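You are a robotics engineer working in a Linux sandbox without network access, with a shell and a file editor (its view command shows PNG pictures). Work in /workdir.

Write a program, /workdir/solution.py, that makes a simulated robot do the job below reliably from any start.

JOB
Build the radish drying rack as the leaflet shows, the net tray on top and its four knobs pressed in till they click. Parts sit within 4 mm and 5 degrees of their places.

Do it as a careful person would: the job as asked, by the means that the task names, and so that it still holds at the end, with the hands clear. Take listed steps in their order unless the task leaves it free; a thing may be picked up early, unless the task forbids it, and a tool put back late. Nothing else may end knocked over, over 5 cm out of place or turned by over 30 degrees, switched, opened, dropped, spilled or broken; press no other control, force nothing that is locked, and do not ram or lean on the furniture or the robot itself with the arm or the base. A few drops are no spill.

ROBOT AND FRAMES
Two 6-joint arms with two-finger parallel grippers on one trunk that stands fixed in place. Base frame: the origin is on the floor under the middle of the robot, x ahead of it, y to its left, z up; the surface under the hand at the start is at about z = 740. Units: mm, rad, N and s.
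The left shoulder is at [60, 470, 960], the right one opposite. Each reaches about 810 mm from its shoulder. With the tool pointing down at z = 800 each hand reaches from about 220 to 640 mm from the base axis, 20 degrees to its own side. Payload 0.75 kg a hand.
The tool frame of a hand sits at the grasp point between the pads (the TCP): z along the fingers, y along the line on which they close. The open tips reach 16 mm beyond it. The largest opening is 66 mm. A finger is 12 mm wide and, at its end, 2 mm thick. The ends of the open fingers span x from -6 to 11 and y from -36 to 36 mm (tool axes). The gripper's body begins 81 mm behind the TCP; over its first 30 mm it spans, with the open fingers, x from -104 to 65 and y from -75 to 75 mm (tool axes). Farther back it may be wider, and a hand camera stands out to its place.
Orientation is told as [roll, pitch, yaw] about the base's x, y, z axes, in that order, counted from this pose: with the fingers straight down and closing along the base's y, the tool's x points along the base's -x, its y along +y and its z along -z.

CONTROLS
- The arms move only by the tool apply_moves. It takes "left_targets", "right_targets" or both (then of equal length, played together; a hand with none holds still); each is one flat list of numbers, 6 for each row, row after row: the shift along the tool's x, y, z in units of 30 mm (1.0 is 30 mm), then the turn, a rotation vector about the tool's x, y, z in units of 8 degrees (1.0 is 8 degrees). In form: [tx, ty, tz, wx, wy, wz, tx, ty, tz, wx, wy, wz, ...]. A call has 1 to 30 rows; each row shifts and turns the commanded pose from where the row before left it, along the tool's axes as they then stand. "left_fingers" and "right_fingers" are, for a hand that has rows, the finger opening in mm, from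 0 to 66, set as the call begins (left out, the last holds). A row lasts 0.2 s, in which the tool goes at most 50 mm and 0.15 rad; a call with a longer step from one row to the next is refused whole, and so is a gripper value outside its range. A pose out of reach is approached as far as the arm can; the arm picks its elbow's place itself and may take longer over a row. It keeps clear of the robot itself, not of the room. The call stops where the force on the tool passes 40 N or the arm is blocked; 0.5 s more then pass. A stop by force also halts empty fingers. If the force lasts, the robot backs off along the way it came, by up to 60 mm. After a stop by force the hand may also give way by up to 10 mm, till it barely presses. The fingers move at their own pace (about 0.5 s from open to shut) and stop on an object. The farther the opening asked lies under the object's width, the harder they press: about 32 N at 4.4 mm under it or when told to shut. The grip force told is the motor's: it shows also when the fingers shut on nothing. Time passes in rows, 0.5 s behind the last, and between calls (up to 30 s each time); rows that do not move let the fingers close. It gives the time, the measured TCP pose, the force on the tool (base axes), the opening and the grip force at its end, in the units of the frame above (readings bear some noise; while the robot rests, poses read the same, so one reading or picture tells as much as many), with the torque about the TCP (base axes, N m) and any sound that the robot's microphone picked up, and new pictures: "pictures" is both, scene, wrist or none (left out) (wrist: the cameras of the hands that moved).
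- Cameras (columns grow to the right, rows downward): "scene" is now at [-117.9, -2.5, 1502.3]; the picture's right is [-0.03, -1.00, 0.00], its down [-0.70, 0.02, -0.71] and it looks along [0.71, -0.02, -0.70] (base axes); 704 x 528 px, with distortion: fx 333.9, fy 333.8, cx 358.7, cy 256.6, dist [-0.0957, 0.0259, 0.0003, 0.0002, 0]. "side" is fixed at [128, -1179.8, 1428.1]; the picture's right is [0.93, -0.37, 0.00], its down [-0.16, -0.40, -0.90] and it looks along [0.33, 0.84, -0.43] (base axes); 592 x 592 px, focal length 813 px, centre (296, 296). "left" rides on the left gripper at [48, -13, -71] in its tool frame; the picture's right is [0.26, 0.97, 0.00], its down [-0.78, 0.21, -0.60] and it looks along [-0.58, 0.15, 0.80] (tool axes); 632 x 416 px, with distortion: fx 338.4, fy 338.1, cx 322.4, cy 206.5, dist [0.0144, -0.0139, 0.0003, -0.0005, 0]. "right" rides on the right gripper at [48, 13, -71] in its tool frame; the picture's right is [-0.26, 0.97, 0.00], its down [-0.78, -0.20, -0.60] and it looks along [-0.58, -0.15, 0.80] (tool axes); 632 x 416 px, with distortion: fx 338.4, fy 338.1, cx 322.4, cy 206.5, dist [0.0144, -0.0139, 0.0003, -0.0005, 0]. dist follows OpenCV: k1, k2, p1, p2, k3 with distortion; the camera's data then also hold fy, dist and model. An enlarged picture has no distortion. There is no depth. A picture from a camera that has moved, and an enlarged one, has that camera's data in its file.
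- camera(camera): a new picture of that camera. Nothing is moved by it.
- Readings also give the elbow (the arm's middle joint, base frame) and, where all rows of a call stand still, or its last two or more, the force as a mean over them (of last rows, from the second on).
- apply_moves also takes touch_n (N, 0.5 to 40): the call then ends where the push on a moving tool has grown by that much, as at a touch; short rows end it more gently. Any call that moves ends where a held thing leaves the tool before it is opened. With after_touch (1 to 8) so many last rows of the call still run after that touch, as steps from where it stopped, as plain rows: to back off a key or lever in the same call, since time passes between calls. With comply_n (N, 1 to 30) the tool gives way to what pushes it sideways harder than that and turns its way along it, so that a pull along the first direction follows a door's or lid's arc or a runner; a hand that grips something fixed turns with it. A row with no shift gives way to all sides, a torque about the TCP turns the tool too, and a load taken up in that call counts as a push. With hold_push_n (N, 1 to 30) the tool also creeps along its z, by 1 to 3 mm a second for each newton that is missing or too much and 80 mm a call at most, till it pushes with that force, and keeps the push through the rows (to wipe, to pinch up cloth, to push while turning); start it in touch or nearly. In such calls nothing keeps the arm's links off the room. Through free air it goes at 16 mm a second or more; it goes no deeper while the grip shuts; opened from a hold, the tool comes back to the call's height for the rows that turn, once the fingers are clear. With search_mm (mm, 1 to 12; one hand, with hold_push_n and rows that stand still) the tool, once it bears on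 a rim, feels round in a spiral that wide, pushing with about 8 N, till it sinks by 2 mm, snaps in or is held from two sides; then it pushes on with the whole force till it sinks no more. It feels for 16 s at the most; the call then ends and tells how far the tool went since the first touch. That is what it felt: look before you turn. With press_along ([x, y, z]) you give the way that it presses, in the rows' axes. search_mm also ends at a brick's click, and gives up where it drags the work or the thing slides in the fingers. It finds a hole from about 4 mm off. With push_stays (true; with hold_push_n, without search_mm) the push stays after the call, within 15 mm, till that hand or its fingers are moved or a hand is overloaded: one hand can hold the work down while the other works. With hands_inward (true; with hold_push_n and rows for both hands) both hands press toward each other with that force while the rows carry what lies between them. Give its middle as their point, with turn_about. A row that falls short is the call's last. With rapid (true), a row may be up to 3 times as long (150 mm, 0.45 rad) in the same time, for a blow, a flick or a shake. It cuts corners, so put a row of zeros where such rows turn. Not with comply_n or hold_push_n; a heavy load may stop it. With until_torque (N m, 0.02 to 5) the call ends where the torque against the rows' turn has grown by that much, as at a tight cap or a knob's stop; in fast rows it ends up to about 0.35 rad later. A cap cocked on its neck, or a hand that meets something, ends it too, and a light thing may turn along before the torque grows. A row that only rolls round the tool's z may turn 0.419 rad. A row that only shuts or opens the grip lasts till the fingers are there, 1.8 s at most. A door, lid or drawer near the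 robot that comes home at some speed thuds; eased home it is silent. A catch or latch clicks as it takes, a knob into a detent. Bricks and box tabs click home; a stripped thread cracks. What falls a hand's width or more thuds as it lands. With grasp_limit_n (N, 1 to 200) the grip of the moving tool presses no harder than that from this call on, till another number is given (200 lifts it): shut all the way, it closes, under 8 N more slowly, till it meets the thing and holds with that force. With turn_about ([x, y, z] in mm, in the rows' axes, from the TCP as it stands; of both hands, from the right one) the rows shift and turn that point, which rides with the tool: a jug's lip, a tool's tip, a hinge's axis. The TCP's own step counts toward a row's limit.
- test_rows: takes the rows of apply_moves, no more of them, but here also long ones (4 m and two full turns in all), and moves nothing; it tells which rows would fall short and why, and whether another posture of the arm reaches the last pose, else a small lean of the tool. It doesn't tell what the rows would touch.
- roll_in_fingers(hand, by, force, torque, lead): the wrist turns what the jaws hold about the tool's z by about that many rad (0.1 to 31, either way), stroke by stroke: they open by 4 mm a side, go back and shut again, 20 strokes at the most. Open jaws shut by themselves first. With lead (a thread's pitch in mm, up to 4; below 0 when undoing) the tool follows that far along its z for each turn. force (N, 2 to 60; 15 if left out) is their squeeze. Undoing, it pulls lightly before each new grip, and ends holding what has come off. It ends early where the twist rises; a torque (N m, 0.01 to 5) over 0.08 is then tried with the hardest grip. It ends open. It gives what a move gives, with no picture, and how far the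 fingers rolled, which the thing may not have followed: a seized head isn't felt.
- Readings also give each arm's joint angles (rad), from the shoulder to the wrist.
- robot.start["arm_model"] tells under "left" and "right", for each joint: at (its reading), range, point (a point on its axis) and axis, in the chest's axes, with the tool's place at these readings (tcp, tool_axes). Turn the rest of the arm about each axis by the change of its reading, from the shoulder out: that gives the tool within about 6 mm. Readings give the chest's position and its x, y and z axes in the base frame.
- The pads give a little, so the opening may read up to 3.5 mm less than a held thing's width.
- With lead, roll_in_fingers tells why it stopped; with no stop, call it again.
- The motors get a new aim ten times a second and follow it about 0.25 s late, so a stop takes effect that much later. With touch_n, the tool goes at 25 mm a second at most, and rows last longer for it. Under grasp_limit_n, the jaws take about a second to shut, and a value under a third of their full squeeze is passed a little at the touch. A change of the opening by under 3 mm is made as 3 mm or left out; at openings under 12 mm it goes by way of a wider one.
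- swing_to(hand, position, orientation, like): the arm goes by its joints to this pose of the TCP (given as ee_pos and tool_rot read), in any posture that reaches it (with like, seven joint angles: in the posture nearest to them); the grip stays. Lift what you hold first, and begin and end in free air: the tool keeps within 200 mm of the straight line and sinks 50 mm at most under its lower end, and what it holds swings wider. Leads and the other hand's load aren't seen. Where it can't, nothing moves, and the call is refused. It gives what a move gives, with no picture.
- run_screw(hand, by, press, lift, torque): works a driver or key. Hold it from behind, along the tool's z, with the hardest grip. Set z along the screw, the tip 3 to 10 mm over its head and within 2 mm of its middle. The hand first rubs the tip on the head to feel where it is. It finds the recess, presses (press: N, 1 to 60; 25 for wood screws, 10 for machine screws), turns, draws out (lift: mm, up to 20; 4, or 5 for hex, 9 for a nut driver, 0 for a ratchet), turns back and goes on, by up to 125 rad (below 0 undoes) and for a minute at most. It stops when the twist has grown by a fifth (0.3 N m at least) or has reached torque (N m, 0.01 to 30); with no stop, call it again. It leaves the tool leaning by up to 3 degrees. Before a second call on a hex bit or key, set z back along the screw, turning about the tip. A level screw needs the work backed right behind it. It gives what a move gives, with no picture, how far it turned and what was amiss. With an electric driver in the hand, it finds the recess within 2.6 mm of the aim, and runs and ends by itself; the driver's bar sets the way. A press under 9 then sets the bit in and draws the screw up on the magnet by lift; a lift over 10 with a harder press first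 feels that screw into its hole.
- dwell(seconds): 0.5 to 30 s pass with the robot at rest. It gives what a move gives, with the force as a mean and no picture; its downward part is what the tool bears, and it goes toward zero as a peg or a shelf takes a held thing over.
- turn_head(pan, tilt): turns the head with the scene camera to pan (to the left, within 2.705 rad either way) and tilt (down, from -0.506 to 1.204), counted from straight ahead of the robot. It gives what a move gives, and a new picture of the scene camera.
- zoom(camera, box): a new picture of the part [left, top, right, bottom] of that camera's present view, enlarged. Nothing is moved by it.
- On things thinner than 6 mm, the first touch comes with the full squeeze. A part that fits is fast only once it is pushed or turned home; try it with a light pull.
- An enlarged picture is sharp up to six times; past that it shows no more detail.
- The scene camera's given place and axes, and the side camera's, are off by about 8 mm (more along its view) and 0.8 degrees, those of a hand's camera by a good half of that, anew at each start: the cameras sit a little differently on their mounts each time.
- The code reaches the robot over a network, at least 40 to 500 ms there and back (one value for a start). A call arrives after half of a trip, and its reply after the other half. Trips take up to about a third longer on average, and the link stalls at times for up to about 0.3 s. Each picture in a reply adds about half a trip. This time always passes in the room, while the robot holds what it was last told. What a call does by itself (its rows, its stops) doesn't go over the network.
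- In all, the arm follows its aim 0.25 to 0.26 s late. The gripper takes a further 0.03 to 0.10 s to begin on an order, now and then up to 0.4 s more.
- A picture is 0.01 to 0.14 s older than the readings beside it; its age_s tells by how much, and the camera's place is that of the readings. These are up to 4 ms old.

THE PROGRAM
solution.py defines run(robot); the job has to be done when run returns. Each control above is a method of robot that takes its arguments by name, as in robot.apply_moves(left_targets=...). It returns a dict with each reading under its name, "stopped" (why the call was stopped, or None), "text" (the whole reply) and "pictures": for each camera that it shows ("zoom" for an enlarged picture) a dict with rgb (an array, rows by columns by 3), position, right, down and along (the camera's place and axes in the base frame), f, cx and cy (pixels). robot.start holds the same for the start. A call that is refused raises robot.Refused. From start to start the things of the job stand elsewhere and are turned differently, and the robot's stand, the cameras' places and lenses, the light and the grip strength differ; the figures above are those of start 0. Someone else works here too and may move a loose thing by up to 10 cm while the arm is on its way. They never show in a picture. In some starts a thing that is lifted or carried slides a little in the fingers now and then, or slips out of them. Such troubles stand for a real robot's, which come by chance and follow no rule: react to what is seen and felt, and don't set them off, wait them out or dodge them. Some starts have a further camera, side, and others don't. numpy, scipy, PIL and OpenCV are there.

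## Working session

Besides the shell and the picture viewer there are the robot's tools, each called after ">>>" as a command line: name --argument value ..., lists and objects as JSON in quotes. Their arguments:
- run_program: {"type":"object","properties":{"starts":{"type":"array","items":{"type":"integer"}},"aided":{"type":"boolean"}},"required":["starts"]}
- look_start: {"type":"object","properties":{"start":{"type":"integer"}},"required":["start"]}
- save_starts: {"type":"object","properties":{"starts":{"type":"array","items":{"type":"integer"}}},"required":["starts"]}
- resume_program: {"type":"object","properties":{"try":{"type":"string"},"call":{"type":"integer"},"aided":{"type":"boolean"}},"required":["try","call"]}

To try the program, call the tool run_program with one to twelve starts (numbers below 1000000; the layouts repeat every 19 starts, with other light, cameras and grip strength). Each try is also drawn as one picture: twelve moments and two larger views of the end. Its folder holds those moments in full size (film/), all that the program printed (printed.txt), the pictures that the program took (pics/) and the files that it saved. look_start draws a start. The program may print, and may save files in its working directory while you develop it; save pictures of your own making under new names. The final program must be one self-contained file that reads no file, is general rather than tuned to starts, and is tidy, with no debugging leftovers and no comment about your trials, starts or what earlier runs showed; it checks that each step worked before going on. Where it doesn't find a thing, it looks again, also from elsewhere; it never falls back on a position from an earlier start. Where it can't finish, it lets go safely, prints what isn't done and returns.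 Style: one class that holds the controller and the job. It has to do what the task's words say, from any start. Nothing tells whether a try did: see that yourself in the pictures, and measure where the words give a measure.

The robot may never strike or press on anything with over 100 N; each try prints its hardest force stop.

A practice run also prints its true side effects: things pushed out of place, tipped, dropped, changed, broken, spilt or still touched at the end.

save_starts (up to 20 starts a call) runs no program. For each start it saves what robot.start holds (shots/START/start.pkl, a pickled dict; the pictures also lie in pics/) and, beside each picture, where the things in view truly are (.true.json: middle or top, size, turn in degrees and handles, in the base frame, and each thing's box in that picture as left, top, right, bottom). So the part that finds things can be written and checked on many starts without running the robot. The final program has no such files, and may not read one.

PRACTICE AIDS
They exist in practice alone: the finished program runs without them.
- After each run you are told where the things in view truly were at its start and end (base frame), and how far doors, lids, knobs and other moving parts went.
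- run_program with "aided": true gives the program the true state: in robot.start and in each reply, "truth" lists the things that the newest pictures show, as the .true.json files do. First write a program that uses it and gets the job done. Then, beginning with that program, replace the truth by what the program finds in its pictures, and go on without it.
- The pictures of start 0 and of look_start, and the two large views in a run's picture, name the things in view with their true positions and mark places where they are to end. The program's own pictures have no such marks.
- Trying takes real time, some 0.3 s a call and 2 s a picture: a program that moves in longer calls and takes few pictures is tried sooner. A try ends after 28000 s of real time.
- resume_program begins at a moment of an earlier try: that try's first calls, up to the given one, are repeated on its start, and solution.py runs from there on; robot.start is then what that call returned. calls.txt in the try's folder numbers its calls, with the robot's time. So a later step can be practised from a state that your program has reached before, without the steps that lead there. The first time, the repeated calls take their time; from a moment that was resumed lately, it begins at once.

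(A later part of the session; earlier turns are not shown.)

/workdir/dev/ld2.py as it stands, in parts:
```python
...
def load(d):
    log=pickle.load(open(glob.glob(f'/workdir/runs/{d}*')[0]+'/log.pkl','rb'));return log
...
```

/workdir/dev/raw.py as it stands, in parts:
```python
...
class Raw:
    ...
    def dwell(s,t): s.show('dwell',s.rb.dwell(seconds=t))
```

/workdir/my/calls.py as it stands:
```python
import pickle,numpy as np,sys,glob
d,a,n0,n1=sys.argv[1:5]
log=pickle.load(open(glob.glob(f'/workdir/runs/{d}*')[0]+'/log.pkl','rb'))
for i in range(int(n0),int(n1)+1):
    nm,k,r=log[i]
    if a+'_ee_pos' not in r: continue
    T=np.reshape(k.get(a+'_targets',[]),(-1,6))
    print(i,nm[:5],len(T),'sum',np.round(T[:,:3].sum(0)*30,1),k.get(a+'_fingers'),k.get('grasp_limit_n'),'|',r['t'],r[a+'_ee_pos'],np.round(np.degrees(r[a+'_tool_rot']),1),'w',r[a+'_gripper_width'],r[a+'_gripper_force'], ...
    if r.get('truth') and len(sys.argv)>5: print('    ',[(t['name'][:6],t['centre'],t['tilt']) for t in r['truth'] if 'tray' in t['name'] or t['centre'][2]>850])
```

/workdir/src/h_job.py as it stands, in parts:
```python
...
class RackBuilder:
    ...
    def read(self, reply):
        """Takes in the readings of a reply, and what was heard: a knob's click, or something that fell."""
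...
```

```bash
cd /workdir && python my/calls.py 077_start144 left 519 524 t| cut -c1-330; python my/calls.py 077_start147 left 686 692 t | cut -c1-330; python - <<'E'
import pickle
for d,n in (('077_start144',522),('077_start147',690)):
    log=pickle.load(open(f'/workdir/runs/{d}/log.pkl','rb'))
    print(log[n][2]['text'][:700])
E
grep -l "knob slipped\|post slipped" runs/*/dbg.txt | wc -l; grep -h -c "" /dev/null; grep "knob slipped\|post slipped" runs/0[5-7]*/dbg.txt | cut -c1-150
```

```text
519 apply 2 sum [-1.7 -0.7 -5. ] None None | 929.9 [369.3, 282.9, 770.3] [ -2.9  -1.2 -74.3] w 22.5 27.0 F [1.1, 0.0, -2.1] None None
     [('drip t', [442.0, -102.0, 756.0], 0), ('slatte', [442.0, -102.0, 846.0], 0), ('net tr', [442.0, -103.0, 936.0], 0), ('bamboo', [510.0, 7.0, 891.0], 0), ('bamboo', [509.0, -213.0, 891.0], 0), ('bamboo', [374.0, 8.0, 891.0], 0), ('bamboo', [373.0, -212.0, 891.0], 0)]
520 apply 5 sum [ -0.6  -1.8 -19. ] None None | 931.6 [368.9, 282.6, 789.4] [ -2.8  -1.3 -74.2] w 22.5 27.2 F [0.5, 0.0, -2.9] None None
     [('drip t', [442.0, -102.0, 756.0], 0), ('slatte', [442.0, -102.0, 846.0], 0), ('net tr', [442.0, -103.0, 936.0], 0), ('bamboo', [510.0, 7.0, 891.0], 0), ('bamboo', [509.0, -213.0, 891.0], 0), ('bamboo', [374.0, 8.0, 891.0], 0), ('bamboo', [373.0, -212.0, 891.0], 0)]
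521 apply 1 sum [0. 0. 0.] None None | 932.5 [369.0, 282.4, 789.8] [ -2.8  -1.3 -74.2] w 22.5 26.9 F [-0.1, 0.4, -1.4] None None
     [('drip t', [442.0, -102.0, 756.0], 0), ('slatte', [442.0, -102.0, 846.0], 0), ('net tr', [442.0, -103.0, 936.0], 0), ('bamboo', [510.0, 7.0, 891.0], 0), ('bamboo', [509.0, -213.0, 891.0], 0), ('bamboo', [374.0, 8.0, 891.0], 0), ('bamboo', [373.0, -212.0, 891.0], 0)]
522 apply 30 sum [-108.5  -47.7 -192.4] None None | 939.9 [378.4, 172.2, 1013.1] [-30.9  -7.5 -38.1] w 9.8 27.0 F [-2.3, 2.2, -1.0] None None
     [('drip t', [442.0, -102.0, 756.0], 0), ('slatte', [442.0, -102.0, 846.0], 0), ('net tr', [442.0, -103.0, 936.0], 0), ('bamboo', [510.0, 7.0, 891.0], 0), ('bamboo', [509.0, -213.0, 891.0], 0), ('bamboo', [374.0, 8.0, 891.0], 0), ('bamboo', [373.0, -212.0, 891.0], 0), ('corner', [388.0, 194.0, 1053.0], 66)]
523 apply 2 sum [0. 0. 0.] 40 None | 941.2 [379.8, 170.8, 1013.4] [-31.   -7.8 -37.9] w 39.8 0.1 F [-1.4, 0.4, 0.8] None thud, thud
     [('drip t', [442.0, -102.0, 756.0], 0), ('slatte', [442.0, -102.0, 846.0], 0), ('net tr', [442.0, -103.0, 936.0], 0), ('bamboo', [510.0, 7.0, 891.0], 0), ('bamboo', [509.0, -213.0, 891.0], 0), ('bamboo', [374.0, 8.0, 891.0], 0), ('bamboo', [373.0, -212.0, 891.0], 0)]
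524 apply 21 sum [ 110.6  435.6 -204.6] None None | 946.2 [336.6, 632.3, 1054.4] [-5.   0.2 31.6] w 39.8 0.2 F [2.2, 1.4, 1.0] None thud
     [('drip t', [442.0, -102.0, 756.0], 0), ('slatte', [442.0, -102.0, 846.0], 0), ('net tr', [442.0, -103.0, 936.0], 0), ('bamboo', [510.0, 7.0, 891.0], 0), ('bamboo', [509.0, -213.0, 891.0], 0), ('bamboo', [374.0, 8.0, 891.0], 0), ('bamboo', [373.0, -212.0, 891.0], 0)]
686 apply 2 sum [-0.6  0.7 -7.8] None None | 1386.9 [424.7, 617.3, 768.6] [ 0.  -0.8  1.2] w 22.6 24.8 F [-0.3, 1.0, -1.6] None None
     [('drip t', [443.0, 71.0, 756.0], 0), ('slatte', [443.0, 72.0, 846.0], 0), ('net tr', [443.0, 72.0, 936.0], 0), ('bamboo', [510.0, 182.0, 891.0], 0), ('bamboo', [513.0, -37.0, 891.0], 0), ('bamboo', [374.0, 181.0, 891.0], 0), ('bamboo', [377.0, -39.0, 891.0], 0), ('corner', [510.0, 183.0, 957.0], 0)]
687 apply 5 sum [ -0.1  -0.1 -18.9] None None | 1388.7 [424.7, 617.0, 787.5] [ 0.  -0.8  1.2] w 22.6 24.6 F [0.1, 0.4, -2.0] None None
     [('drip t', [443.0, 71.0, 756.0], 0), ('slatte', [443.0, 72.0, 846.0], 0), ('net tr', [443.0, 72.0, 936.0], 0), ('bamboo', [510.0, 182.0, 891.0], 0), ('bamboo', [513.0, -37.0, 891.0], 0), ('bamboo', [374.0, 181.0, 891.0], 0), ('bamboo', [377.0, -39.0, 891.0], 0), ('corner', [510.0, 183.0, 957.0], 0)]
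688 apply 1 sum [0. 0. 0.] None None | 1389.7 [424.9, 617.1, 787.8] [ 0.  -0.9  1.2] w 22.6 25.5 F [0.4, 0.2, -1.8] None None
     [('drip t', [443.0, 71.0, 756.0], 0), ('slatte', [443.0, 72.0, 846.0], 0), ('net tr', [443.0, 72.0, 936.0], 0), ('bamboo', [510.0, 182.0, 891.0], 0), ('bamboo', [513.0, -37.0, 891.0], 0), ('bamboo', [374.0, 181.0, 891.0], 0), ('bamboo', [377.0, -39.0, 891.0], 0), ('corner', [510.0, 183.0, 957.0], 0)]
689 apply 30 sum [  14.8 -171.  -139.4] None None | 1397.2 [430.4, 429.7, 987.4] [-29.7  15.5  14.7] w 22.6 24.5 F [-0.3, -0.1, 0.8] None None
     [('drip t', [443.0, 71.0, 756.0], 0), ('slatte', [443.0, 72.0, 846.0], 0), ('net tr', [443.0, 72.0, 936.0], 0), ('bamboo', [510.0, 182.0, 891.0], 0), ('bamboo', [513.0, -37.0, 891.0], 0), ('bamboo', [374.0, 181.0, 891.0], 0), ('bamboo', [377.0, -39.0, 891.0], 0), ('corner', [432.0, 426.0, 982.0], 73), ('corner', [510.0, 183
690 apply 23 sum [  80.2 -100.4  188.7] None None | 1398.8 [418.5, 359.4, 988.2] [-38.4  29.1  18.1] w 0.0 19.4 F [0.0, -0.1, 0.5] stopped in row 4 (left hand): the held thing left the tool; the commanded pose is now the measured one thud
     [('drip t', [443.0, 71.0, 756.0], 0), ('slatte', [443.0, 72.0, 846.0], 0), ('net tr', [443.0, 72.0, 936.0], 0), ('bamboo', [510.0, 182.0, 891.0], 0), ('bamboo', [513.0, -37.0, 891.0], 0), ('bamboo', [374.0, 181.0, 891.0], 0), ('bamboo', [377.0, -39.0, 891.0], 0), ('corner', [510.0, 183.0, 957.0], 0)]
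691 apply 2 sum [0. 0. 0.] 40 None | 1400.2 [418.4, 359.4, 988.2] [-38.3  29.2  18.1] w 40.0 0.2 F [-0.6, -0.5, -0.4] None thud, thud
     [('drip t', [443.0, 71.0, 756.0], 0), ('slatte', [443.0, 72.0, 846.0], 0), ('net tr', [443.0, 72.0, 936.0], 0), ('bamboo', [510.0, 182.0, 891.0], 0), ('bamboo', [513.0, -37.0, 891.0], 0), ('bamboo', [374.0, 181.0, 891.0], 0), ('bamboo', [377.0, -39.0, 891.0], 0), ('corner', [510.0, 183.0, 957.0], 0)]
692 apply 14 sum [ -27.9  238.7 -191.8] None None | 1403.8 [330.6, 642.1, 1060.0] [-1.6 -2.1 34. ] w 40.0 0.0 F [1.0, -0.2, -0.3] None None
     [('drip t', [443.0, 71.0, 756.0], 0), ('slatte', [443.0, 72.0, 846.0], 0), ('net tr', [443.0, 72.0, 936.0], 0), ('bamboo', [510.0, 182.0, 891.0], 0), ('bamboo', [513.0, -37.0, 891.0], 0), ('bamboo', [374.0, 181.0, 891.0], 0), ('bamboo', [377.0, -39.0, 891.0], 0), ('corner', [510.0, 183.0, 957.0], 0)]
t: 939.9
left_ee_pos: [378.4, 172.2, 1013.1]
left_tool_rot: [-0.54, -0.131, -0.665]
left_ft_force: [-2.3, 2.2, -1.0]
left_torque: [0.07, 0.05, -0.03]
left_gripper_width: 9.8
left_gripper_force: 27.0
left_joint angles: [0.51, 0.216, 0.0, 1.546, 0.564, 1.377, -0.304]
left_elbow: [167.2, 410.1, 1240.1]
right_ee_pos: [331.1, -640.5, 1061.4]
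right_tool_rot: [0.056, 0.011, -0.513]
right_ft_force: [-0.1, 0.0, -1.2]
right_torque: [-0.01, 0.03, -0.04]
right_gripper_width: 28.5
right_gripper_force: 0.1
right_joint angles: [-0.595, -0.12, 0.0, 1.705, 0.054, 1.574, -0.082]
right_elbow: [79.0, -483.1, 1265.0]
left joints allow a turn about the tool's z of: [2.618, -3.316]
chest position: [-0.1, 0.0, 960.
t: 1398.8
left_ee_pos: [418.5, 359.4, 988.2]
left_tool_rot: [-0.67, 0.508, 0.316]
left_ft_force: [0.0, -0.1, 0.5]
left_torque: [0.02, -0.06, 0.0]
left_gripper_width: 0.0
left_gripper_force: 19.4
left_joint angles: [-0.079, 0.199, 0.0, 1.773, 0.768, 1.511, 0.229]
left_elbow: [177.1, 479.1, 1241.9]
right_ee_pos: [331.0, -636.7, 1068.3]
right_tool_rot: [0.057, -0.047, -0.546]
right_ft_force: [0.8, -0.3, -0.1]
right_torque: [-0.03, -0.03, 0.01]
right_gripper_width: 27.6
right_gripper_force: 0.0
right_joint angles: [-0.59, -0.166, 0.0, 1.731, 0.059, 1.532, -0.045]
right_elbow: [68.1, -475.1, 1266.0]
left joints allow a turn about the tool's z of: [3.142, -2.793]
chest position: [0.0, 0.0, 959.9]

13
0
runs/063_start92/dbg.txt:[111 318s] !!! the knob slipped out of the left hand < send<drive<travel<leave<leave<move<move
runs/068_start89/dbg.txt:[482 1118s] !!! the post slipped out of the left hand < send<hand_view<look<look<move<move<fill_corner
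runs/069_start89/dbg.txt:[89 281s] !!! the knob slipped out of the left hand < send<drive<travel<leave<leave<move<move
runs/069_start89/dbg.txt:[805 1620s] !!! the knob slipped out of the left hand < send<drive<travel<leave<leave<move<move
runs/069_start96/dbg.txt:[290 639s] !!! the post slipped out of the right hand < send<slide<lift<lift<move<move<lay_aside
runs/071_start105/dbg.txt:[572 1062s] !!! the knob slipped out of the left hand < send<drive<travel<leave<leave<move<move
runs/072_start115/dbg.txt:[120 353s] !!! the knob slipped out of the left hand < send<drive<travel<leave<leave<move<move
runs/072_start118/dbg.txt:[565 943s] !!! the post slipped out of the right hand < send<drive<travel<leave<leave<put_back<put_back
runs/072_start120/dbg.txt:[63 227s] !!! the knob slipped out of the right hand < send<hand_view<look<look<leave<leave<move
runs/074_start124/dbg.txt:[677 1148s] !!! the knob slipped out of the right hand < send<drive<travel<leave<leave<move<move
runs/074_start45/dbg.txt:[598 990s] !!! the knob slipped out of the right hand < send<drive<travel<leave<leave<move<move
runs/077_start144/dbg.txt:[522 940s] !!! the knob slipped out of the left hand < send<drive<travel<leave<leave<move<move
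runs/077_start147/dbg.txt:[690 1399s] !!! the knob slipped out of the left hand < send<drive<travel<leave<leave<move<move
```

```bash
cd /workdir && cat > my/s1.py <<'E'
import pickle,numpy as np,glob,re
from scipy.spatial.transform import Rotation as Ro
np.set_printoptions(precision=0,suppress=True,linewidth=200)
for f in sorted(glob.glob('/workdir/runs/0[6-9]*/dbg.txt')):
    for m in re.finditer(r'\[(\d+) \d+s\] !!! the (knob|post) slipped out of the (\w+) hand',open(f).read()):
        n,kind,a=int(m[1]),m[2],m[3];d=f[:-8]
        try: log=pickle.load(open(d+'/log.pkl','rb'))
        except Exception as e: print(d,e);continue
        print(d[-12:],n,kind,a)
        for i in range(n-2,min(n+4,len(log))):
            nm,k,r=log[i]
            if a+'_ee_pos' not in r: continue
            p=np.array(r[a+'_ee_pos']);R=Ro.from_euler('xyz',r[a+'_tool_rot']).as_matrix()@np.diag([-1,1,-1])
            ks=[np.array(t['centre']) for t in r.get('truth',[]) if kind in t['name']]
            if i==n-2: ks0=ks
            mv=[c for c in ks if i==n-2 and np.linalg.norm(c-p)<40 or all(np.linalg.norm(c-c0)>3 for c0 in ks0)]
            print('  ',i,'%.1f'%r['t'],len(k.get(a+'_targets',[]))//6,p,'z',np.round(R[:,2]*100),'w',r[a+'_gripper_width'],r[a+'_gripper_force'],(r['stopped'] or '')[:18],r.get('heard') or '',*[f'{c} tool{R.T@(c-p)}' for c in mv[:2]])
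E
python my/s1.py
```

```text
/063_start92 111 knob left
   109 315.6 5 [533.  20. 789.] z [  6. -43. -90.] w 31.8 33.1   [533.  20. 777.] tool[ 5.  0. 11.]
   110 316.3 1 [532.  20. 790.] z [  6. -43. -90.] w 31.8 32.9  
   111 318.4 25 [516.  34. 889.] z [  5. -43. -90.] w 0.0 25.9 stopped in row 4 (  [505.  13. 752.] tool[ 42. -14. 132.]
   112 319.5 2 [517.  33. 889.] z [  6. -43. -90.] w 40.0 0.0   [504.  27. 752.] tool[ 56. -15. 125.]
   113 326.2 30 [ 333.  645. 1053.] z [   4.   -3. -100.] w 40.0 0.1   [504.  27. 752.] tool[ 176. -604.  324.]
   114 327.0 1 [ 333.  644. 1053.] z [   4.   -2. -100.] w 40.0 0.1   [504.  27. 752.] tool[ 178. -604.  323.]
/068_start89 482 post left
   480 1115.0 2 [366. 680. 774.] z [ 54.  -4. -84.] w 17.4 32.0   [370. 688. 762.] tool[ 3.  8. 12.]
   481 1116.8 4 [365. 680. 786.] z [ 54.  -4. -84.] w 18.5 0.1   [369. 687. 755.] tool[13.  9. 28.]
   482 1118.3 1 [365. 679. 786.] z [ 54.  -4. -84.] w 0.0 24.9 stopped in row 1 (  [365. 693. 750.] tool[18. 17. 30.]
   483 1120.1 2 [366. 679. 786.] z [ 54.  -4. -84.] w 39.9 0.0   [365. 693. 750.] tool[19. 16. 30.]
   484 1126.9 29 [ 338.  630. 1059.] z [  -2.    0. -100.] w 39.9 0.1   [365. 693. 750.] tool[-64.  30. 309.]
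   485 1128.3 0 [ 338.  630. 1060.] z [  -2.    1. -100.] w 39.9 0.1   [365. 693. 750.] tool[-64.  30. 309.]
/069_start89 89 knob left
   87 267.4 1 [336. 280. 782.] z [  -3.    5. -100.] w 22.5 31.7   [328. 279. 776.] tool[ 6. -4.  6.]
   88 274.9 30 [414. 563. 900.] z [  -5.   -1. -100.] w 22.5 32.4   [415. 558. 894.] tool[ 6. -0.  6.]
   89 280.7 24 [333. 741. 780.] z [  -2.   -4. -100.] w 9.2 31.8   [333. 747. 834.] tool[ -0.  -4. -54.]
   90 282.3 2 [333. 740. 780.] z [  -2.   -4. -100.] w 40.1 0.1   [350. 746. 752.] tool[18. -6. 27.]
   91 289.3 30 [ 340.  631. 1056.] z [  -2.   -1. -100.] w 40.1 0.1   [350. 746. 752.] tool[-85.  84. 302.]
   92 290.6 2 [ 339.  630. 1059.] z [  -3.   -1. -100.] w 40.1 0.0   [350. 746. 752.] tool[-86.  86. 305.]
/069_start89 805 knob left
   803 1614.8 3 [328. -90. 789.] z [ 42.   1. -91.] w 22.5 32.2   [330. -96. 779.] tool[ 2. -6. 10.]
   804 1615.9 1 [328. -90. 789.] z [ 42.   1. -91.] w 22.5 31.9  
   805 1620.2 30 [ 296.  -32. 1058.] z [ 43.  -1. -90.] w 0.0 25.4 stopped in row 10  thud, thud, thud, thud [ 718. -300.   31.] tool[  50. -262. 1111.]
   806 1621.8 2 [ 296.  -32. 1058.] z [ 43.  -1. -90.] w 39.9 0.1   [ 887. -416.   12.] tool[-101. -372. 1201.]
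   807 1628.8 30 [ 349.  625. 1055.] z [  -3.   -2. -100.] w 39.9 0.1   [ 887. -416.   12.] tool[  118. -1169.  1040.]
   808 1630.3 3 [ 338.  631. 1054.] z [  -3.   -3. -100.] w 39.9 0.1   [ 887. -416.   12.] tool[  122. -1163.  1056.]
/069_start96 290 post right
   288 636.7 2 [ 584. -127.  762.] z [ 18.  33. -92.] w 17.4 33.5   [ 584. -130.  755.] tool[ 5. -1.  6.]
   289 637.7 2 [ 583. -128.  767.] z [ 17.  33. -93.] w 17.4 32.9   [ 583. -131.  760.] tool[ 6. -1.  5.]
   290 639.3 4 [ 584. -127.  782.] z [ 17.  33. -93.] w 0.0 25.5 stopped in row 4 (  [ 584. -126.  750.] tool[11.  0. 30.]
   291 640.5 2 [ 585. -127.  782.] z [ 17.  33. -93.] w 40.0 0.1   [ 584. -126.  750.] tool[11.  1. 30.]
   292 647.5 30 [ 351. -628. 1057.] z [   1.   -0. -100.] w 40.0 0.1   [ 584. -126.  750.] tool[ 39. 552. 308.]
   293 648.8 3 [ 336. -633. 1056.] z [  -1.    0. -100.] w 40.0 0.0   [ 584. -126.  750.] tool[ 49. 563. 306.]
071_start105 572 knob left
   570 1051.3 1 [310. 157. 783.] z [  -2.    6. -100.] w 22.4 30.0   [312. 151. 777.] tool[-2. -7.  6.]
   571 1058.7 30 [ 238.  189. 1017.] z [-38. -90. -21.] w 22.4 30.7   [ 240.  180. 1011.] tool[-5. -5.  9.]
   572 1061.7 14 [382. 125. 999.] z [  -4. -100.   -0.] w 0.0 23.4 stopped in row 12  thud [356.  64. 752.] tool[-246.   23.   63.]
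   573 1063.0 2 [382. 125. 998.] z [  -4. -100.   -0.] w 39.9 0.0   [356.  66. 752.] tool[-246.   23.   61.]
   574 1068.7 25 [ 333.  631. 1058.] z [  -2.   -2. -100.] w 39.9 0.0   [356.  66. 752.] tool[ 268. -492.  315.]
   575 1069.9 0 [ 333.  631. 1058.] z [  -2.   -2. -100.] w 39.9 0.1   [356.  66. 752.] tool[ 268. -492.  315.]
072_start115 120 knob left
   118 346.6 5 [445.  64. 792.] z [  -4.    2. -100.] w 22.7 29.3   [445.  58. 786.] tool[-6. -0.  6.]
   119 347.4 1 [445.  64. 792.] z [  -4.    2. -100.] w 22.7 28.7  
   120 353.4 26 [445. 490. 796.] z [   1.   -2. -100.] w 0.0 20.5 stopped in row 26   [349. 473. 753.] tool[ 97. -16.  42.]
   121 354.6 2 [445. 490. 796.] z [   1.   -2. -100.] w 40.0 0.1  thud [277. 672.  23.] tool[178. 198. 767.]
   122 358.3 15 [ 326.  645. 1057.] z [  -0.   -2. -100.] w 40.0 0.0  thud [385. 818.  12.] tool[-156.  137. 1040.]
   123 359.4 0 [ 326.  645. 1057.] z [  -0.   -2. -100.] w 40.0 0.1   [385. 818.  12.] tool[-156.  137. 1041.]
072_start118 565 post right
   565 942.8 30 [ 501. -246.  840.] z [-10.  36. -93.] w 0.0 25.7 stopped in row 27   [534. 134. 801.] tool[-325. -113.  169.] [538. -87. 801.] tool[-123.  -70.   89.]
   566 944.1 2 [ 501. -246.  840.] z [-10.  36. -93.] w 40.0 0.1   [534. 134. 801.] tool[-325. -114.  168.] [538. -87. 801.] tool[-123.  -71.   89.]
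   567 950.9 30 [ 319. -651. 1054.] z [   3.   -5. -100.] w 40.0 0.0   [534. 134. 801.] tool[256. 783. 217.] [538. -87. 801.] tool[133. 600. 229.]
   568 952.1 0 [ 318. -651. 1054.] z [   3.   -5. -100.] w 40.0 0.0   [534. 134. 801.] tool[256. 783. 217.] [538. -87. 801.] tool[133. 600. 229.]
072_start120 63 knob right
   61 223.4 30 [ 439. -617.  878.] z [   2.    1. -100.] w 22.3 33.0   [ 442. -617.  873.] tool[-3.  0.  5.]
   62 225.9 8 [ 414. -655.  794.] z [   3.    0. -100.] w 13.1 0.2   [ 409. -655.  835.] tool[  4.  -0. -41.]
   63 226.9 1 [ 414. -655.  794.] z [   2.    0. -100.] w 9.4 33.0   [ 408. -654.  850.] tool[  5.   1. -56.]
   64 228.5 2 [ 413. -655.  793.] z [   2.   -0. -100.] w 40.3 0.0  thud [ 413. -654.  752.] tool[ 1.  1. 41.]
   65 231.8 12 [ 333. -629. 1065.] z [   2.    1. -100.] w 40.3 0.2   [ 409. -654.  752.] tool[-73.  17. 314.]
   66 233.2 0 [ 333. -629. 1066.] z [   2.    1. -100.] w 40.3 0.1   [ 409. -654.  752.] tool[-72.  17. 315.]
074_start124 677 knob right
   675 1135.5 1 [ 299. -103.  789.] z [   3.   -5. -100.] w 22.6 29.9   [ 297. -107.  783.] tool[-4. -2.  6.]
   676 1142.9 30 [ 222. -192.  992.] z [-51.  35. -79.] w 22.6 29.3   [ 220. -189.  990.] tool[ 2. -0.  3.]
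   677 1148.2 26 [ 485. -156. 1000.] z [ -3. 100.  -4.] w 0.0 21.2 stopped in row 21  thud [417.  74. 760.] tool[-227.  -70.  242.]
   678 1149.4 0 [ 485. -156. 1000.] z [ -3. 100.  -4.] w 0.0 20.7   [421.  71. 760.] tool[-228.  -66.  239.]
   679 1150.5 2 [ 485. -156. 1000.] z [ -3. 100.  -4.] w 40.0 0.0   [421.  71. 760.] tool[-228.  -66.  239.]
   680 1156.2 25 [ 326. -641. 1058.] z [  -2.   -2. -100.] w 40.0 0.0   [421.  71. 760.] tool[271. 673. 280.]
/074_start45 598 knob right
   596 986.8 5 [ 317. -258.  794.] z [-27.  38. -89.] w 22.5 32.8   [ 311. -254.  783.] tool[-1.  3. 14.]
   597 987.6 1 [ 317. -259.  795.] z [-27.  38. -89.] w 22.5 33.2  
   598 990.2 30 [ 336. -238.  876.] z [-27.  42. -87.] w 0.0 23.4 stopped in row 8 (  [ 326. -228.  752.] tool[ 49.   6. 115.]
   599 991.3 0 [ 337. -238.  877.] z [-27.  42. -87.] w 0.0 23.6   [ 326. -228.  752.] tool[ 49.   6. 115.]
   600 992.5 2 [ 337. -238.  877.] z [-27.  42. -87.] w 39.9 0.0   [ 326. -228.  752.] tool[ 49.   6. 115.]
   601 999.1 30 [ 360. -608. 1044.] z [   1.   10. -100.] w 39.9 0.1   [ 326. -228.  752.] tool[142. 323. 327.]
077_start144 522 knob left
   520 931.6 5 [369. 283. 789.] z [  -4.   -4. -100.] w 22.5 27.2   [370. 276. 783.] tool[-7. -0.  7.]
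   521 932.5 1 [369. 282. 790.] z [  -4.   -4. -100.] w 22.5 26.9  
   522 939.9 30 [ 378.  172. 1013.] z [-23. -47. -85.] w 9.8 27.0   [ 388.  194. 1053.] tool[  1.  -1. -46.]
   523 941.2 2 [ 380.  171. 1013.] z [-22. -48. -85.] w 39.8 0.1  thud, thud [ 18. 158. 154.] tool[391. 220. 817.]
   524 946.2 21 [ 337.  632. 1054.] z [   4.   -8. -100.] w 39.8 0.2  thud [-64. 543.  12.] tool[ 385.  224. 1028.]
   525 947.4 0 [ 336.  632. 1054.] z [   4.   -8. -100.] w 39.8 0.0   [-64. 543.  12.] tool[ 385.  224. 1028.]
077_start147 690 knob left
   688 1389.7 1 [425. 617. 788.] z [   2.    0. -100.] w 22.6 25.5   [429. 613. 783.] tool[-4. -4.  5.]
   689 1397.2 30 [430. 430. 987.] z [-10. -54. -84.] w 22.6 24.5   [432. 426. 982.] tool[-2. -1.  6.]
   690 1398.8 23 [418. 359. 988.] z [-17. -71. -68.] w 0.0 19.4 stopped in row 4 ( thud [124. 366. 424.] tool[-32. 467. 432.]
   691 1400.2 2 [418. 359. 988.] z [-17. -71. -68.] w 40.0 0.2  thud, thud [  7. 381.  12.] tool[-141.  761.  723.]
   692 1403.8 14 [ 331.  642. 1060.] z [   5.   -0. -100.] w 40.0 0.0   [ 32. 379.  12.] tool[ 433.  -22. 1034.]
   693 1405.1 0 [ 331.  642. 1060.] z [   5.   -0. -100.] w 40.0 0.1   [ 32. 379.  12.] tool[ 434.  -22. 1034.]
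```

```bash
cd /workdir && cp -r src src8 && cat src/e_arms.py | sed -n 1,60p && python - <<'E'
import pickle,glob
for d,n in (('069_start89',89),('072_start115',120),('072_start120',63),('077_start144',522),('077_start147',690),('069_start89',805),('074_start124',677),('071_start105',572),('074_start45',598)):
    log=pickle.load(open(f'/workdir/runs/{d}/log.pkl','rb'))
    g=[i for i in range(n-25,n) if log[i][1].get('left_fingers')==0 or log[i][1].get('right_fingers')==0]
    print(d,n,g,[log[i][1].get('grasp_limit_n') for i in g], '%.1f'%(log[n][2]['t']-log[g[-1]][2]['t']))
E
```

```text
# ---------------------------------------------------------------- arms and hands

UPPER_ARM, UPPER_BEND, FOREARM, HAND_LENGTH = 305.86, 0.196, 300.0, 199.8
JOINT_LOW = np.array([-1.9, -1.5, 0.6, -2.6, 0.22, -2.98])
JOINT_HIGH = np.array([1.9, 1.22, 2.95, 2.6, 2.12, 2.98])
FRICTION = np.array([1.5, 4.5, 6.0, 2.0, 2.0, 2.0]) / 1000  # how far an aim runs ahead of its joint, unloaded
STIFFNESS = np.array([230, 230, 230, 45, 45, 45]) * 1e3  # N mm per rad
LINK_WEIGHTS = np.array([10.9, 11.0, 5.15])  # N, as if at the elbow, the wrist and the TCP
EASY_LOAD = 13.2e3  # N mm; with an eighth more the shoulder can no longer lift
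SHIFT_GRID = np.array(list(itertools.product(range(-4, 5), repeat=3)), float)
ERROR_SPREAD = np.r_[np.full(6, 0.05), spread(12, 1.2), spread(1, 0.3)]
MOUNTS = {"left": (48, -12.7, -70, -0.544, -0.4181, 1.2642),
          "right": (48, 12.7, -70, -0.4479, -0.5822, 1.7592)}
HAND_BODY = [block((-28, 28), (-75, 75), (-115, -78), DARK), block((-112, 0), (-32, 32), (-160, -86), DARK),
             hull([(x, y, z) for x, z in ((25, -70), (57, -66), (66, -78), (25, -115)) for y in (-26, 26)], DARK),
             block((-38, 38), (-45, 45), (-225, -110), DARK)]


def finger_shape(side):
    blade = [(x, y, 16.2) for x in (-1.55, 8.36) for y in (0, 2)]
    blade += [(x, y, -39.7) for x, y in ((21.1, 5.46), (19.67, 26.3), (-21.43, 5.46), (-20.43, 26.3))]
    knuckle = [(x, y, z) for y in (5.5, 30)
               for x, z in ((19.6, -36.7), (28.6, -45.7), (32.6, -53.7), (29.6, -65), (-22.4, -39.7), (-30.4, -65))]
    return shape([], [hull(np.multiply(blade, (1, side, 1)), DARK)], [hull(np.multiply(knuckle, (1, side, 1)), DARK)])


def make_arm(name):
    """An arm: its joints as read (q) and as commanded (aim), its errors, and the nodes of its hand."""
    side = 1 if name == "left" else -1
    hand = frame(np.eye(4))
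    return SimpleNamespace(
        name=name, side=side, shoulder=np.array([60.0, 470 * side, 960]), hand=hand, held=None, fumbled=False,
        q=None, aim=None, way=np.zeros(6), sag=np.zeros(6), width=66.0, force=np.zeros(3),
        errors=np.zeros(18), slack=np.eye(4), sightings=[], camera=frame(twist(np.array(MOUNTS[name])), hand),
        body=frame(np.eye(4), hand, shape(hidden=HAND_BODY), kind="hand"),
        fingers=[frame(np.eye(4), hand, finger_shape(s), kind="finger") for s in (-1, 1)])


def elbow_and_wrist(q):
    """Their places, seen from the shoulder."""
    upper, fore = q[1] + UPPER_BEND, q[1] + q[2]
    elbow = UPPER_ARM * np.array([np.sin(upper), 0, np.cos(upper)])
    return np.array([elbow, elbow + FOREARM * np.array([np.sin(fore), 0, np.cos(fore)])]) @ about_z(q[0]).T


def forward(q):
    """The tool's pose, seen from the shoulder."""
    R = about_z(q[0]) @ about_y(q[1] + q[2]) @ about_z(q[3]) @ about_y(q[4]) @ about_z(q[5])
    return pose(elbow_and_wrist(q)[1] + HAND_LENGTH * R[:, 2], R)


def backward(T):
    """The joints for a tool pose seen from the shoulder, elbow up; None if it lies too far."""
    wrist = T[:3, 3] - HAND_LENGTH * T[:3, 2]
    out, span = np.hypot(*wrist[:2]), np.linalg.norm(wrist)
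    cosine = (UPPER_ARM ** 2 + span ** 2 - FOREARM ** 2) / (2 * UPPER_ARM * span)
    if cosine > 1:
        return None
    upper = np.arctan2(out, wrist[2]) - np.arccos(cosine)
    fore = np.arctan2(out - UPPER_ARM * np.sin(upper), wrist[2] - UPPER_ARM * np.cos(upper))
069_start89 89 [83] [200] 19.1
072_start115 120 [115] [200] 10.4
072_start120 63 [56] [200] 16.5
077_start144 522 [517] [200] 12.2
077_start147 690 [665, 684] [200, 200] 14.2
069_start89 805 [800] [200] 9.8
074_start124 677 [653, 671] [200, 200] 16.9
071_start105 572 [566] [200] 14.9
074_start45 598 [577, 593] [200, 200] 6.9
```

```bash
cd /workdir && cat > my/mk.py <<'E'
import sys
run,g,n,F=sys.argv[1],int(sys.argv[2]),int(sys.argv[3]),float(sys.argv[4])
open('/workdir/solution.py','w').write(f'''
import pickle,numpy as np
from scipy.spatial.transform import Rotation as Ro
def run(robot):
    log=pickle.load(open('/workdir/runs/{run}/log.pkl','rb'))
    a='left' if 'left_targets' in log[{g}][1] else 'right'
    def show(i,r):
        p=np.array(r[a+'_ee_pos']);R=Ro.from_euler('xyz',r[a+'_tool_rot']).as_matrix()@np.diag([-1,1,-1])
        ks=[np.array(t['centre']) for t in r.get('truth',[]) if 'knob' in t['name']]
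        mv=[c for c in ks if all(np.linalg.norm(c-c0)>3 for c0 in ks0)]
        print(i,r['t'],p.round(),'w',r[a+'_gripper_width'],r[a+'_gripper_force'],(r['stopped'] or '')[:18],r.get('heard') or '',*[f'{{c}} tool{{(R.T@(c-p)).round()}}' for c in mv[:1]])
    ks0=[np.array(t['centre']) for t in log[{g}-1][2]['truth'] if 'knob' in t['name']]
    for i in range({g},{n}+1):
        name,k,_=log[i];k=dict(k)
        if name!='apply_moves': continue
        if k.get('grasp_limit_n')==200: k['grasp_limit_n']={F}
        r=robot.apply_moves(**k)
        if i in ({g},{n}-1,{n}) or r['stopped']: show(i,r)
        if r['stopped']: break
    show('dwell',robot.dwell(seconds=3))
''')
E
python my/mk.py 072_start115 115 120 200
```

```text
(no output)
```

>>> resume_program --try "072_start115" --call 114 --aided true

```text
start 115: the program ran to its end; ended at 357 s after 7 calls; force stops 0; side effects: none; picture: runs/078_start115/film.png
truly, at the start (base frame, mm): drip tray middle [592.0, -52.0, 756.0], turned 73.0 degrees; slatted tray middle [666.0, 328.0, 756.0], turned 61.0 degrees; net tray middle [526.0, -505.0, 756.0], turned -72.0 degrees; bamboo post middle [486.0, 127.0, 785.0], turned -90.0 degrees; bamboo post middle [486.0, -267.0, 785.0], turned -90.0 degrees; bamboo post middle [534.0, 127.0, 785.0], turned -90.0 degrees; bamboo post middle [534.0, -267.0, 785.0], turned -90.0 degrees; bamboo post middle [582.0, 127.0, 785.0], turned -90.0 degrees; bamboo post middle [582.0, -267.0, 785.0], turned -90.0 degrees; bamboo post middle [630.0, 127.0, 785.0], turned -90.0 degrees; bamboo post middle [630.0, -267.0, 785.0], turned -90.0 degrees; corner knob middle [365.0, -60.0, 752.0], turned -105.0 degrees; corner knob middle [461.0,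 -310.0, 752.0], turned 130.0 degrees; corner knob middle [443.0, 60.0, 752.0], turned -88.0 degrees; corner knob middle [426.0, -148.0, 752.0], turned 107.0 degrees; peg board middle [510.0, -267.0, 748.0], turned -90.0 degrees
truly, at the end (base frame, mm): drip tray middle [592.0, -52.0, 756.0], turned 73.0 degrees; slatted tray middle [666.0, 328.0, 756.0], turned 61.0 degrees; net tray middle [526.0, -505.0, 756.0], turned -72.0 degrees; bamboo post middle [486.0, 127.0, 785.0], turned -90.0 degrees; bamboo post middle [486.0, -267.0, 785.0], turned -90.0 degrees; bamboo post middle [534.0, 127.0, 785.0], turned -90.0 degrees; bamboo post middle [534.0, -267.0, 785.0], turned -90.0 degrees; bamboo post middle [582.0, 127.0, 785.0], turned -90.0 degrees; bamboo post middle [582.0, -267.0, 785.0], turned -90.0 degrees; bamboo post middle [630.0, 127.0, 785.0], turned -90.0 degrees; bamboo post middle [630.0, -267.0, 785.0], turned -90.0 degrees; corner knob middle [408.0, 292.0, 752.0], turned -89.0 degrees; corner knob middle [461.0, -310.0, 752.0], turned 130.0 degrees; corner knob middle [372.0, 487.0, 752.0], turned -88.0 degrees; corner knob middle [382.0, -699.0, 752.0], turned 91.0 degrees; peg board middle [510.0, 127.0, 748.0], turned -90.0 degrees
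115 343.1 [444.  66. 759.] w 22.7 28.9  
119 347.6 [446.  64. 792.] w 22.7 29.1   [444.  58. 786.] tool[-6. -1.  6.]
120 353.4 [445. 490. 796.] w 0.0 20.5 stopped in row 26   [372. 486. 753.] tool[74. -3. 42.]
dwell 357.0 [445. 490. 796.] w 0.0 20.7   [372. 487. 752.] tool[74. -2. 43.]
```

```bash
cd /workdir && python my/mk.py 072_start115 115 120 4
```

```text
(no output)
```

>>> resume_program --try "072_start115" --call 114 --aided true

```text
start 115: the program ran to its end; ended at 359 s after 7 calls; force stops 0; side effects: rack knob2 is still touched; picture: runs/079_start115/film.png
truly, at the start (base frame, mm): drip tray middle [592.0, -52.0, 756.0], turned 73.0 degrees; slatted tray middle [666.0, 328.0, 756.0], turned 61.0 degrees; net tray middle [526.0, -505.0, 756.0], turned -72.0 degrees; bamboo post middle [486.0, 127.0, 785.0], turned -90.0 degrees; bamboo post middle [486.0, -267.0, 785.0], turned -90.0 degrees; bamboo post middle [534.0, 127.0, 785.0], turned -90.0 degrees; bamboo post middle [534.0, -267.0, 785.0], turned -90.0 degrees; bamboo post middle [582.0, 127.0, 785.0], turned -90.0 degrees; bamboo post middle [582.0, -267.0, 785.0], turned -90.0 degrees; bamboo post middle [630.0, 127.0, 785.0], turned -90.0 degrees; bamboo post middle [630.0, -267.0, 785.0], turned -90.0 degrees; corner knob middle [365.0, -60.0, 752.0], turned -105.0 degrees; corner knob middle [461.0, -310.0, 752.0], turned 130.0 degrees; corner knob middle [443.0, 60.0, 752.0], turned -88.0 degrees; corner knob middle [426.0, -148.0, 752.0], turned 107.0 degrees; peg board middle [510.0, -267.0, 748.0], turned -90.0 degrees
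truly, at the end (base frame, mm): drip tray middle [592.0, -52.0, 756.0], turned 73.0 degrees; slatted tray middle [666.0, 328.0, 756.0], turned 61.0 degrees; net tray middle [526.0, -505.0, 756.0], turned -72.0 degrees; bamboo post middle [486.0, 127.0, 785.0], turned -90.0 degrees; bamboo post middle [486.0, -267.0, 785.0], turned -90.0 degrees; bamboo post middle [534.0, 127.0, 785.0], turned -90.0 degrees; bamboo post middle [534.0, -267.0, 785.0], turned -90.0 degrees; bamboo post middle [582.0, 127.0, 785.0], turned -90.0 degrees; bamboo post middle [582.0, -267.0, 785.0], turned -90.0 degrees; bamboo post middle [630.0, 127.0, 785.0], turned -90.0 degrees; bamboo post middle [630.0, -267.0, 785.0], turned -90.0 degrees; corner knob middle [408.0, 292.0, 752.0], turned -89.0 degrees; corner knob middle [461.0, -310.0, 752.0], turned 130.0 degrees; corner knob middle [447.0, 490.0, 788.0], turned 104.0 degrees; corner knob middle [382.0, -699.0, 752.0], turned 91.0 degrees; peg board middle [510.0, 127.0, 748.0], turned -90.0 degrees
115 344.4 [445.  65. 759.] w 23.5 3.9  
119 348.9 [445.  64. 791.] w 23.5 3.6   [444.  58. 785.] tool[-7. -1.  6.]
120 354.8 [445. 490. 796.] w 23.5 3.8   [448. 490. 789.] tool[-3.  1.  8.]
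dwell 358.4 [444. 490. 796.] w 23.5 3.3   [447. 490. 788.] tool[-3.  0.  8.]
```

```bash
cd /workdir && sed -i 's/if i in ({g},{n}-1,{n}) or r\[.stopped.\]: show(i,r)/if i in ({g},{n}-2,{n}-1,{n}) or r["stopped"]: show(i,r)/' my/mk.py && sed -i "s/for c in mv\[:1\]\])/for c in mv[:1]],[(t['yaw'],t['tilt']) for t in r.get('truth',[]) if mv and np.allclose(t['centre'],mv[0])][:1])/" my/mk.py && python my/mk.py 072_start120 56 63 4 && grep -n "show(" solution.py
```

```text
7:    def show(i,r):
18:        if i in (56,63-2,63-1,63) or r["stopped"]: show(i,r)
20:    show('dwell',robot.dwell(seconds=3))
```

>>> resume_program --try "072_start120" --call 55 --aided true

```text
start 120: the program ran to its end; ended at 232 s after 9 calls; force stops 0; side effects: rack knob0 is still touched; picture: runs/080_start120/film.png
truly, at the start (base frame, mm): drip tray middle [564.0, 6.0, 756.0], turned 1.0 degrees; slatted tray middle [486.0, 343.0, 756.0], turned 165.0 degrees; net tray middle [536.0, -404.0, 756.0], turned 177.0 degrees; bamboo post middle [496.0, 159.0, 785.0], turned -79.0 degrees; bamboo post middle [506.0, -231.0, 785.0], turned -93.0 degrees; bamboo post middle [543.0, 168.0, 785.0], turned -79.0 degrees; bamboo post middle [554.0, -233.0, 785.0], turned -93.0 degrees; bamboo post middle [590.0, 178.0, 785.0], turned -79.0 degrees; bamboo post middle [602.0, -235.0, 785.0], turned -93.0 degrees; bamboo post middle [638.0, 187.0, 785.0], turned -79.0 degrees; bamboo post middle [650.0, -238.0, 785.0], turned -93.0 degrees; corner knob middle [376.0, -68.0, 752.0], turned -49.0 degrees; corner knob middle [465.0, -133.0, 752.0], turned 38.0 degrees; corner knob middle [339.0, 174.0, 752.0], turned 123.0 degrees; corner knob middle [359.0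, -383.0, 752.0], turned 83.0 degrees; peg board middle [520.0, 164.0, 748.0], turned -79.0 degrees
truly, at the end (base frame, mm): drip tray middle [564.0, 6.0, 756.0], turned 1.0 degrees; slatted tray middle [486.0, 343.0, 756.0], turned 165.0 degrees; net tray middle [536.0, -404.0, 756.0], turned 177.0 degrees; bamboo post middle [496.0, 159.0, 785.0], turned -79.0 degrees; bamboo post middle [506.0, -231.0, 785.0], turned -93.0 degrees; bamboo post middle [543.0, 168.0, 785.0], turned -79.0 degrees; bamboo post middle [554.0, -233.0, 785.0], turned -93.0 degrees; bamboo post middle [590.0, 178.0, 785.0], turned -79.0 degrees; bamboo post middle [602.0, -235.0, 785.0], turned -93.0 degrees; bamboo post middle [638.0, 187.0, 785.0], turned -79.0 degrees; bamboo post middle [650.0, -238.0, 785.0], turned -93.0 degrees; corner knob middle [408.0, -655.0, 792.0], turned -150.0 degrees; corner knob middle [465.0, -133.0, 752.0], turned 38.0 degrees; corner knob middle [339.0, 174.0, 752.0], turned 123.0 degrees; corner knob middle [359.0, -383.0, 752.0], turned 83.0 degrees; peg board middle [530.0, -232.0, 748.0], turned -93.0 degrees
56 211.0 [374. -66. 758.] w 23.0 6.2   []
61 223.6 [ 439. -617.  878.] w 23.0 6.4   [ 442. -617.  873.] tool[-3.  0.  5.] [(-171.0, 91)]
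62 226.7 [ 413. -655.  794.] w 21.6 5.3   [ 409. -655.  793.] tool[4. 0. 1.] [(-150.0, 109)]
63 227.7 [ 413. -656.  794.] w 22.0 4.0   [ 409. -655.  792.] tool[4. 0. 1.] [(-150.0, 109)]
dwell 231.8 [ 412. -655.  793.] w 22.0 3.9   [ 408. -655.  792.] tool[ 4. -0.  1.] [(-150.0, 109)]
```

```bash
cd /workdir && cat > my/s2.py <<'E'
import re,glob,numpy as np,sys
out={}
for f in sorted(sum([glob.glob(f'/workdir/runs/{p}*/dbg.txt') for p in sys.argv[1:]],[])):
    kind=None
    for l in open(f):
        m=re.search(r'(MOVE|PUT BACK) (\w+)',l)
        if m: kind=m[2]
        m=re.search(r'hold (?:[lr] )?((?:-?\d+\.\d ){6})a=(\d\.\d\d)/(\d+)',l)
        if m and kind: out.setdefault((kind,'look' if ' look ' in l else 'lift'),[]).append((float(m[2]),int(m[3]),f[14:27],l.split()[0],m[1]))
for k,v in sorted(out.items()):
    a=np.array([x[0] for x in v]);print(k,len(v),np.percentile(a,[0,1,5,25,50]).round(2),[x[:4] for x in sorted(v)[:4]])
E
python my/s2.py 074 075 077; sed -n 60,200p dev/w.py
```

```text
('knob', 'lift') 222 [0.08 0.2  0.4  0.7  0.75] [(0.08, 132, '074_start121/', '[240'), (0.1, 147, '074_start118/', '[61'), (0.18, 130, '075_start137/', '[91'), (0.26, 100, '075_start129/', '[744')]
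('knob', 'look') 372 [0.03 0.33 0.47 0.6  0.67] [(0.03, 148, '074_start121/', '[251'), (0.08, 142, '075_start137/', '[94'), (0.24, 101, '075_start129/', '[747'), (0.31, 113, '074_start128/', '[767')]
('net', 'lift') 40 [0.56 0.56 0.63 0.85 0.88] [(0.56, 383, '074_start127/', '[572'), (0.57, 428, '077_start146/', '[573'), (0.63, 75, '075_start137/', '[480'), (0.74, 148, '077_start147/', '[597')]
('net', 'look') 90 [0.27 0.38 0.49 0.8  0.88] [(0.27, 360, '077_start146/', '[694'), (0.39, 401, '077_start146/', '[682'), (0.48, 438, '077_start146/', '[667'), (0.48, 440, '077_start146/', '[656')]
('post', 'lift') 627 [0.06 0.18 0.35 0.65 0.77] [(0.06, 62, '077_start143/', '[432'), (0.11, 82, '077_start144/', '[383'), (0.14, 86, '077_start145/', '[453'), (0.15, 84, '075_start131/', '[372')]
('post', 'look') 803 [0.21 0.28 0.45 0.7  0.79] [(0.21, 75, '077_start135/', '[334'), (0.22, 98, '077_start151/', '[420'), (0.23, 56, '075_start136/', '[343'), (0.23, 96, '077_start151/', '[495')]
('slatted', 'lift') 43 [0.62 0.63 0.79 0.9  0.94] [(0.62, 310, '074_start115/', '[330'), (0.64, 89, '074_start125/', '[345'), (0.79, 278, '077_start147/', '[1455'), (0.82, 118, '074_start117/', '[299')]
('slatted', 'look') 90 [0.47 0.48 0.53 0.88 0.93] [(0.47, 288, '074_start115/', '[365'), (0.48, 298, '074_start115/', '[382'), (0.49, 297, '074_start115/', '[334'), (0.49, 299, '074_start115/', '[372')]
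        say(_n(s),f'    settle z={goal[2]-740:.1f} n={len(s.robot.log)-n} off',_r(carry(arm.hand.T,point)-goal),'F',_r(arm.force));return r
    def glide(s,arm,point,goal,heights,slant):
        n=len(s.robot.log);e0=carry(arm.hand.T,point)-goal;r=super().glide(arm,point,goal,heights,slant)
        say(_n(s),f'    glide n={len(s.robot.log)-n} from',_r(e0),'to',_r(r),'F',_r(arm.force));return r
    def truly(s,thing):
        if not s.robot.truth: return ''
        p=carry(world(thing),(29 if thing.kind=='post' else 4 if thing.kind=='knob' else 16)*UP)
        c=[t for t in s.robot.truth if thing.kind in t['name']]
        if not c: return ''
        t=min(c,key=lambda t:np.linalg.norm(t['centre']-p))
        return f"t{t['tilt']} z{t['centre'][2]:.0f} sway "+''.join(str(min(9,u['tilt'])) for u in s.robot.truth if 'post' in u['name'] and u is not t and np.linalg.norm(u['centre'][:2]-s.site[:2,3])<140 and u['centre'][2]>795)
    def bear(s,arm,f):
        p=place_of(arm.hand);a=s.truly(arm.held);super().bear(arm,f)
        say(_n(s),'    bear',arm.held.kind,'went',_r(place_of(arm.hand)-p),'F',_r(arm.force),a,'->',s.truly(arm.held))
    def stroke(s,arm,socket):
        s._p=place_of(arm.hand);r=super().stroke(arm,socket)
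        say(_n(s),'    STROKE',r,'F',_r(arm.force));return r
    def see_lean(s,arm,socket):
        r=super().see_lean(arm,socket);g=LAST['groups']
        say(_n(s),f'    LEAN {r:.1f} true',s.truly(arm.held),'went',_r(place_of(arm.hand)-s._p),f'level {grip_on(arm.held)[2]:.0f} a={agreement(g,[arm.held])[0]:.2f} all={agreement(g)[0]:.2f}');_pic(s,'lean');return r
    def see_neighbours(s,arm,view,thing):
        P=[t.T for t in s.things];super().see_neighbours(arm,view,thing)
        for t,T in zip(s.things,P):
            if t.T is not T: say(_n(s),'    neighbour',t.kind,_r(deg(untwist(inverse(T)@t.T))))
    def seize(s,arm,thing,hold):
        r=super().seize(arm,thing,hold)
        if not r: say(_n(s),'  NO ROOM')
        return r
    def calibrate_camera(s,arm,views):
        super().calibrate_camera(arm,views);say(_n(s),'  mount',_r(arm.camera.T[:3,3]-MOUNTS[arm.name][:3]))
    def square_up(s,arm,T,tol):
        n=len(s.robot.log);super().square_up(arm,T,tol)
        say(_n(s),f'    square n={len(s.robot.log)-n} off',_r(np.degrees(rotation_vector(T[:3,:3]@arm.hand.T[:3,:3].T))))
    def lower(s,arm,seat,goal,lean):
        r=super().lower(arm,seat,goal,lean);say(_n(s),'  lower',bool(r),_r(deg(untwist(inverse(world(frame(goal,seat)))@world(arm.held)))));return r
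    def leave(s,arm,seat,goal):
        t=arm.held;super().leave(arm,seat,goal)
        if seat: say(_n(s),'  left','OK' if t.parent is seat else 'NOT SEATED',_r(carry(inverse(world(seat)),place_of(t))),f'tilt {angle_between(world(t)[:3,2],world(seat)[:3,2]):.1f}')
    def press(s,k):
        say(_n(s),'PRESS',_r(place_of(k)),f'z0={k.T[2,3]:.1f}')
        try: super().press(k)
        finally: say(_n(s),'  pressed',f'F {max(r[a.name+"_ft_force"][2] for _,_,r in s.robot.log[-9:] if "t" in r and "left_ft_force" in r for a in s.arms):.1f}')
def run(robot):
    rb=Log(robot);x=X(rb);t0=time.process_time()
    try: x.work()
    except Exception: say(traceback.format_exc());print(traceback.format_exc())
    finally:
        print(f'{len(rb.log)} calls {rb.t:.0f}s cpu {time.process_time()-t0:.0f}',*getattr(x,'errs',[]),sep=' | ')
        for _,_,r in rb.log[1:]:
            for p in r.get('pictures',{}).values(): p['rgb']=cv2.imencode('.png',p['rgb'])[1]
        rb.save()
def _see_prop(s,arm,view,post):
    p=place_of(post);RackBuilder.see_prop(s,arm,view,post)
    say(_n(s),'    prop',f'pitch {np.degrees(np.arcsin(post.T[2,2])):.0f}',_r(place_of(post)-p))
X.see_prop=_see_prop
```

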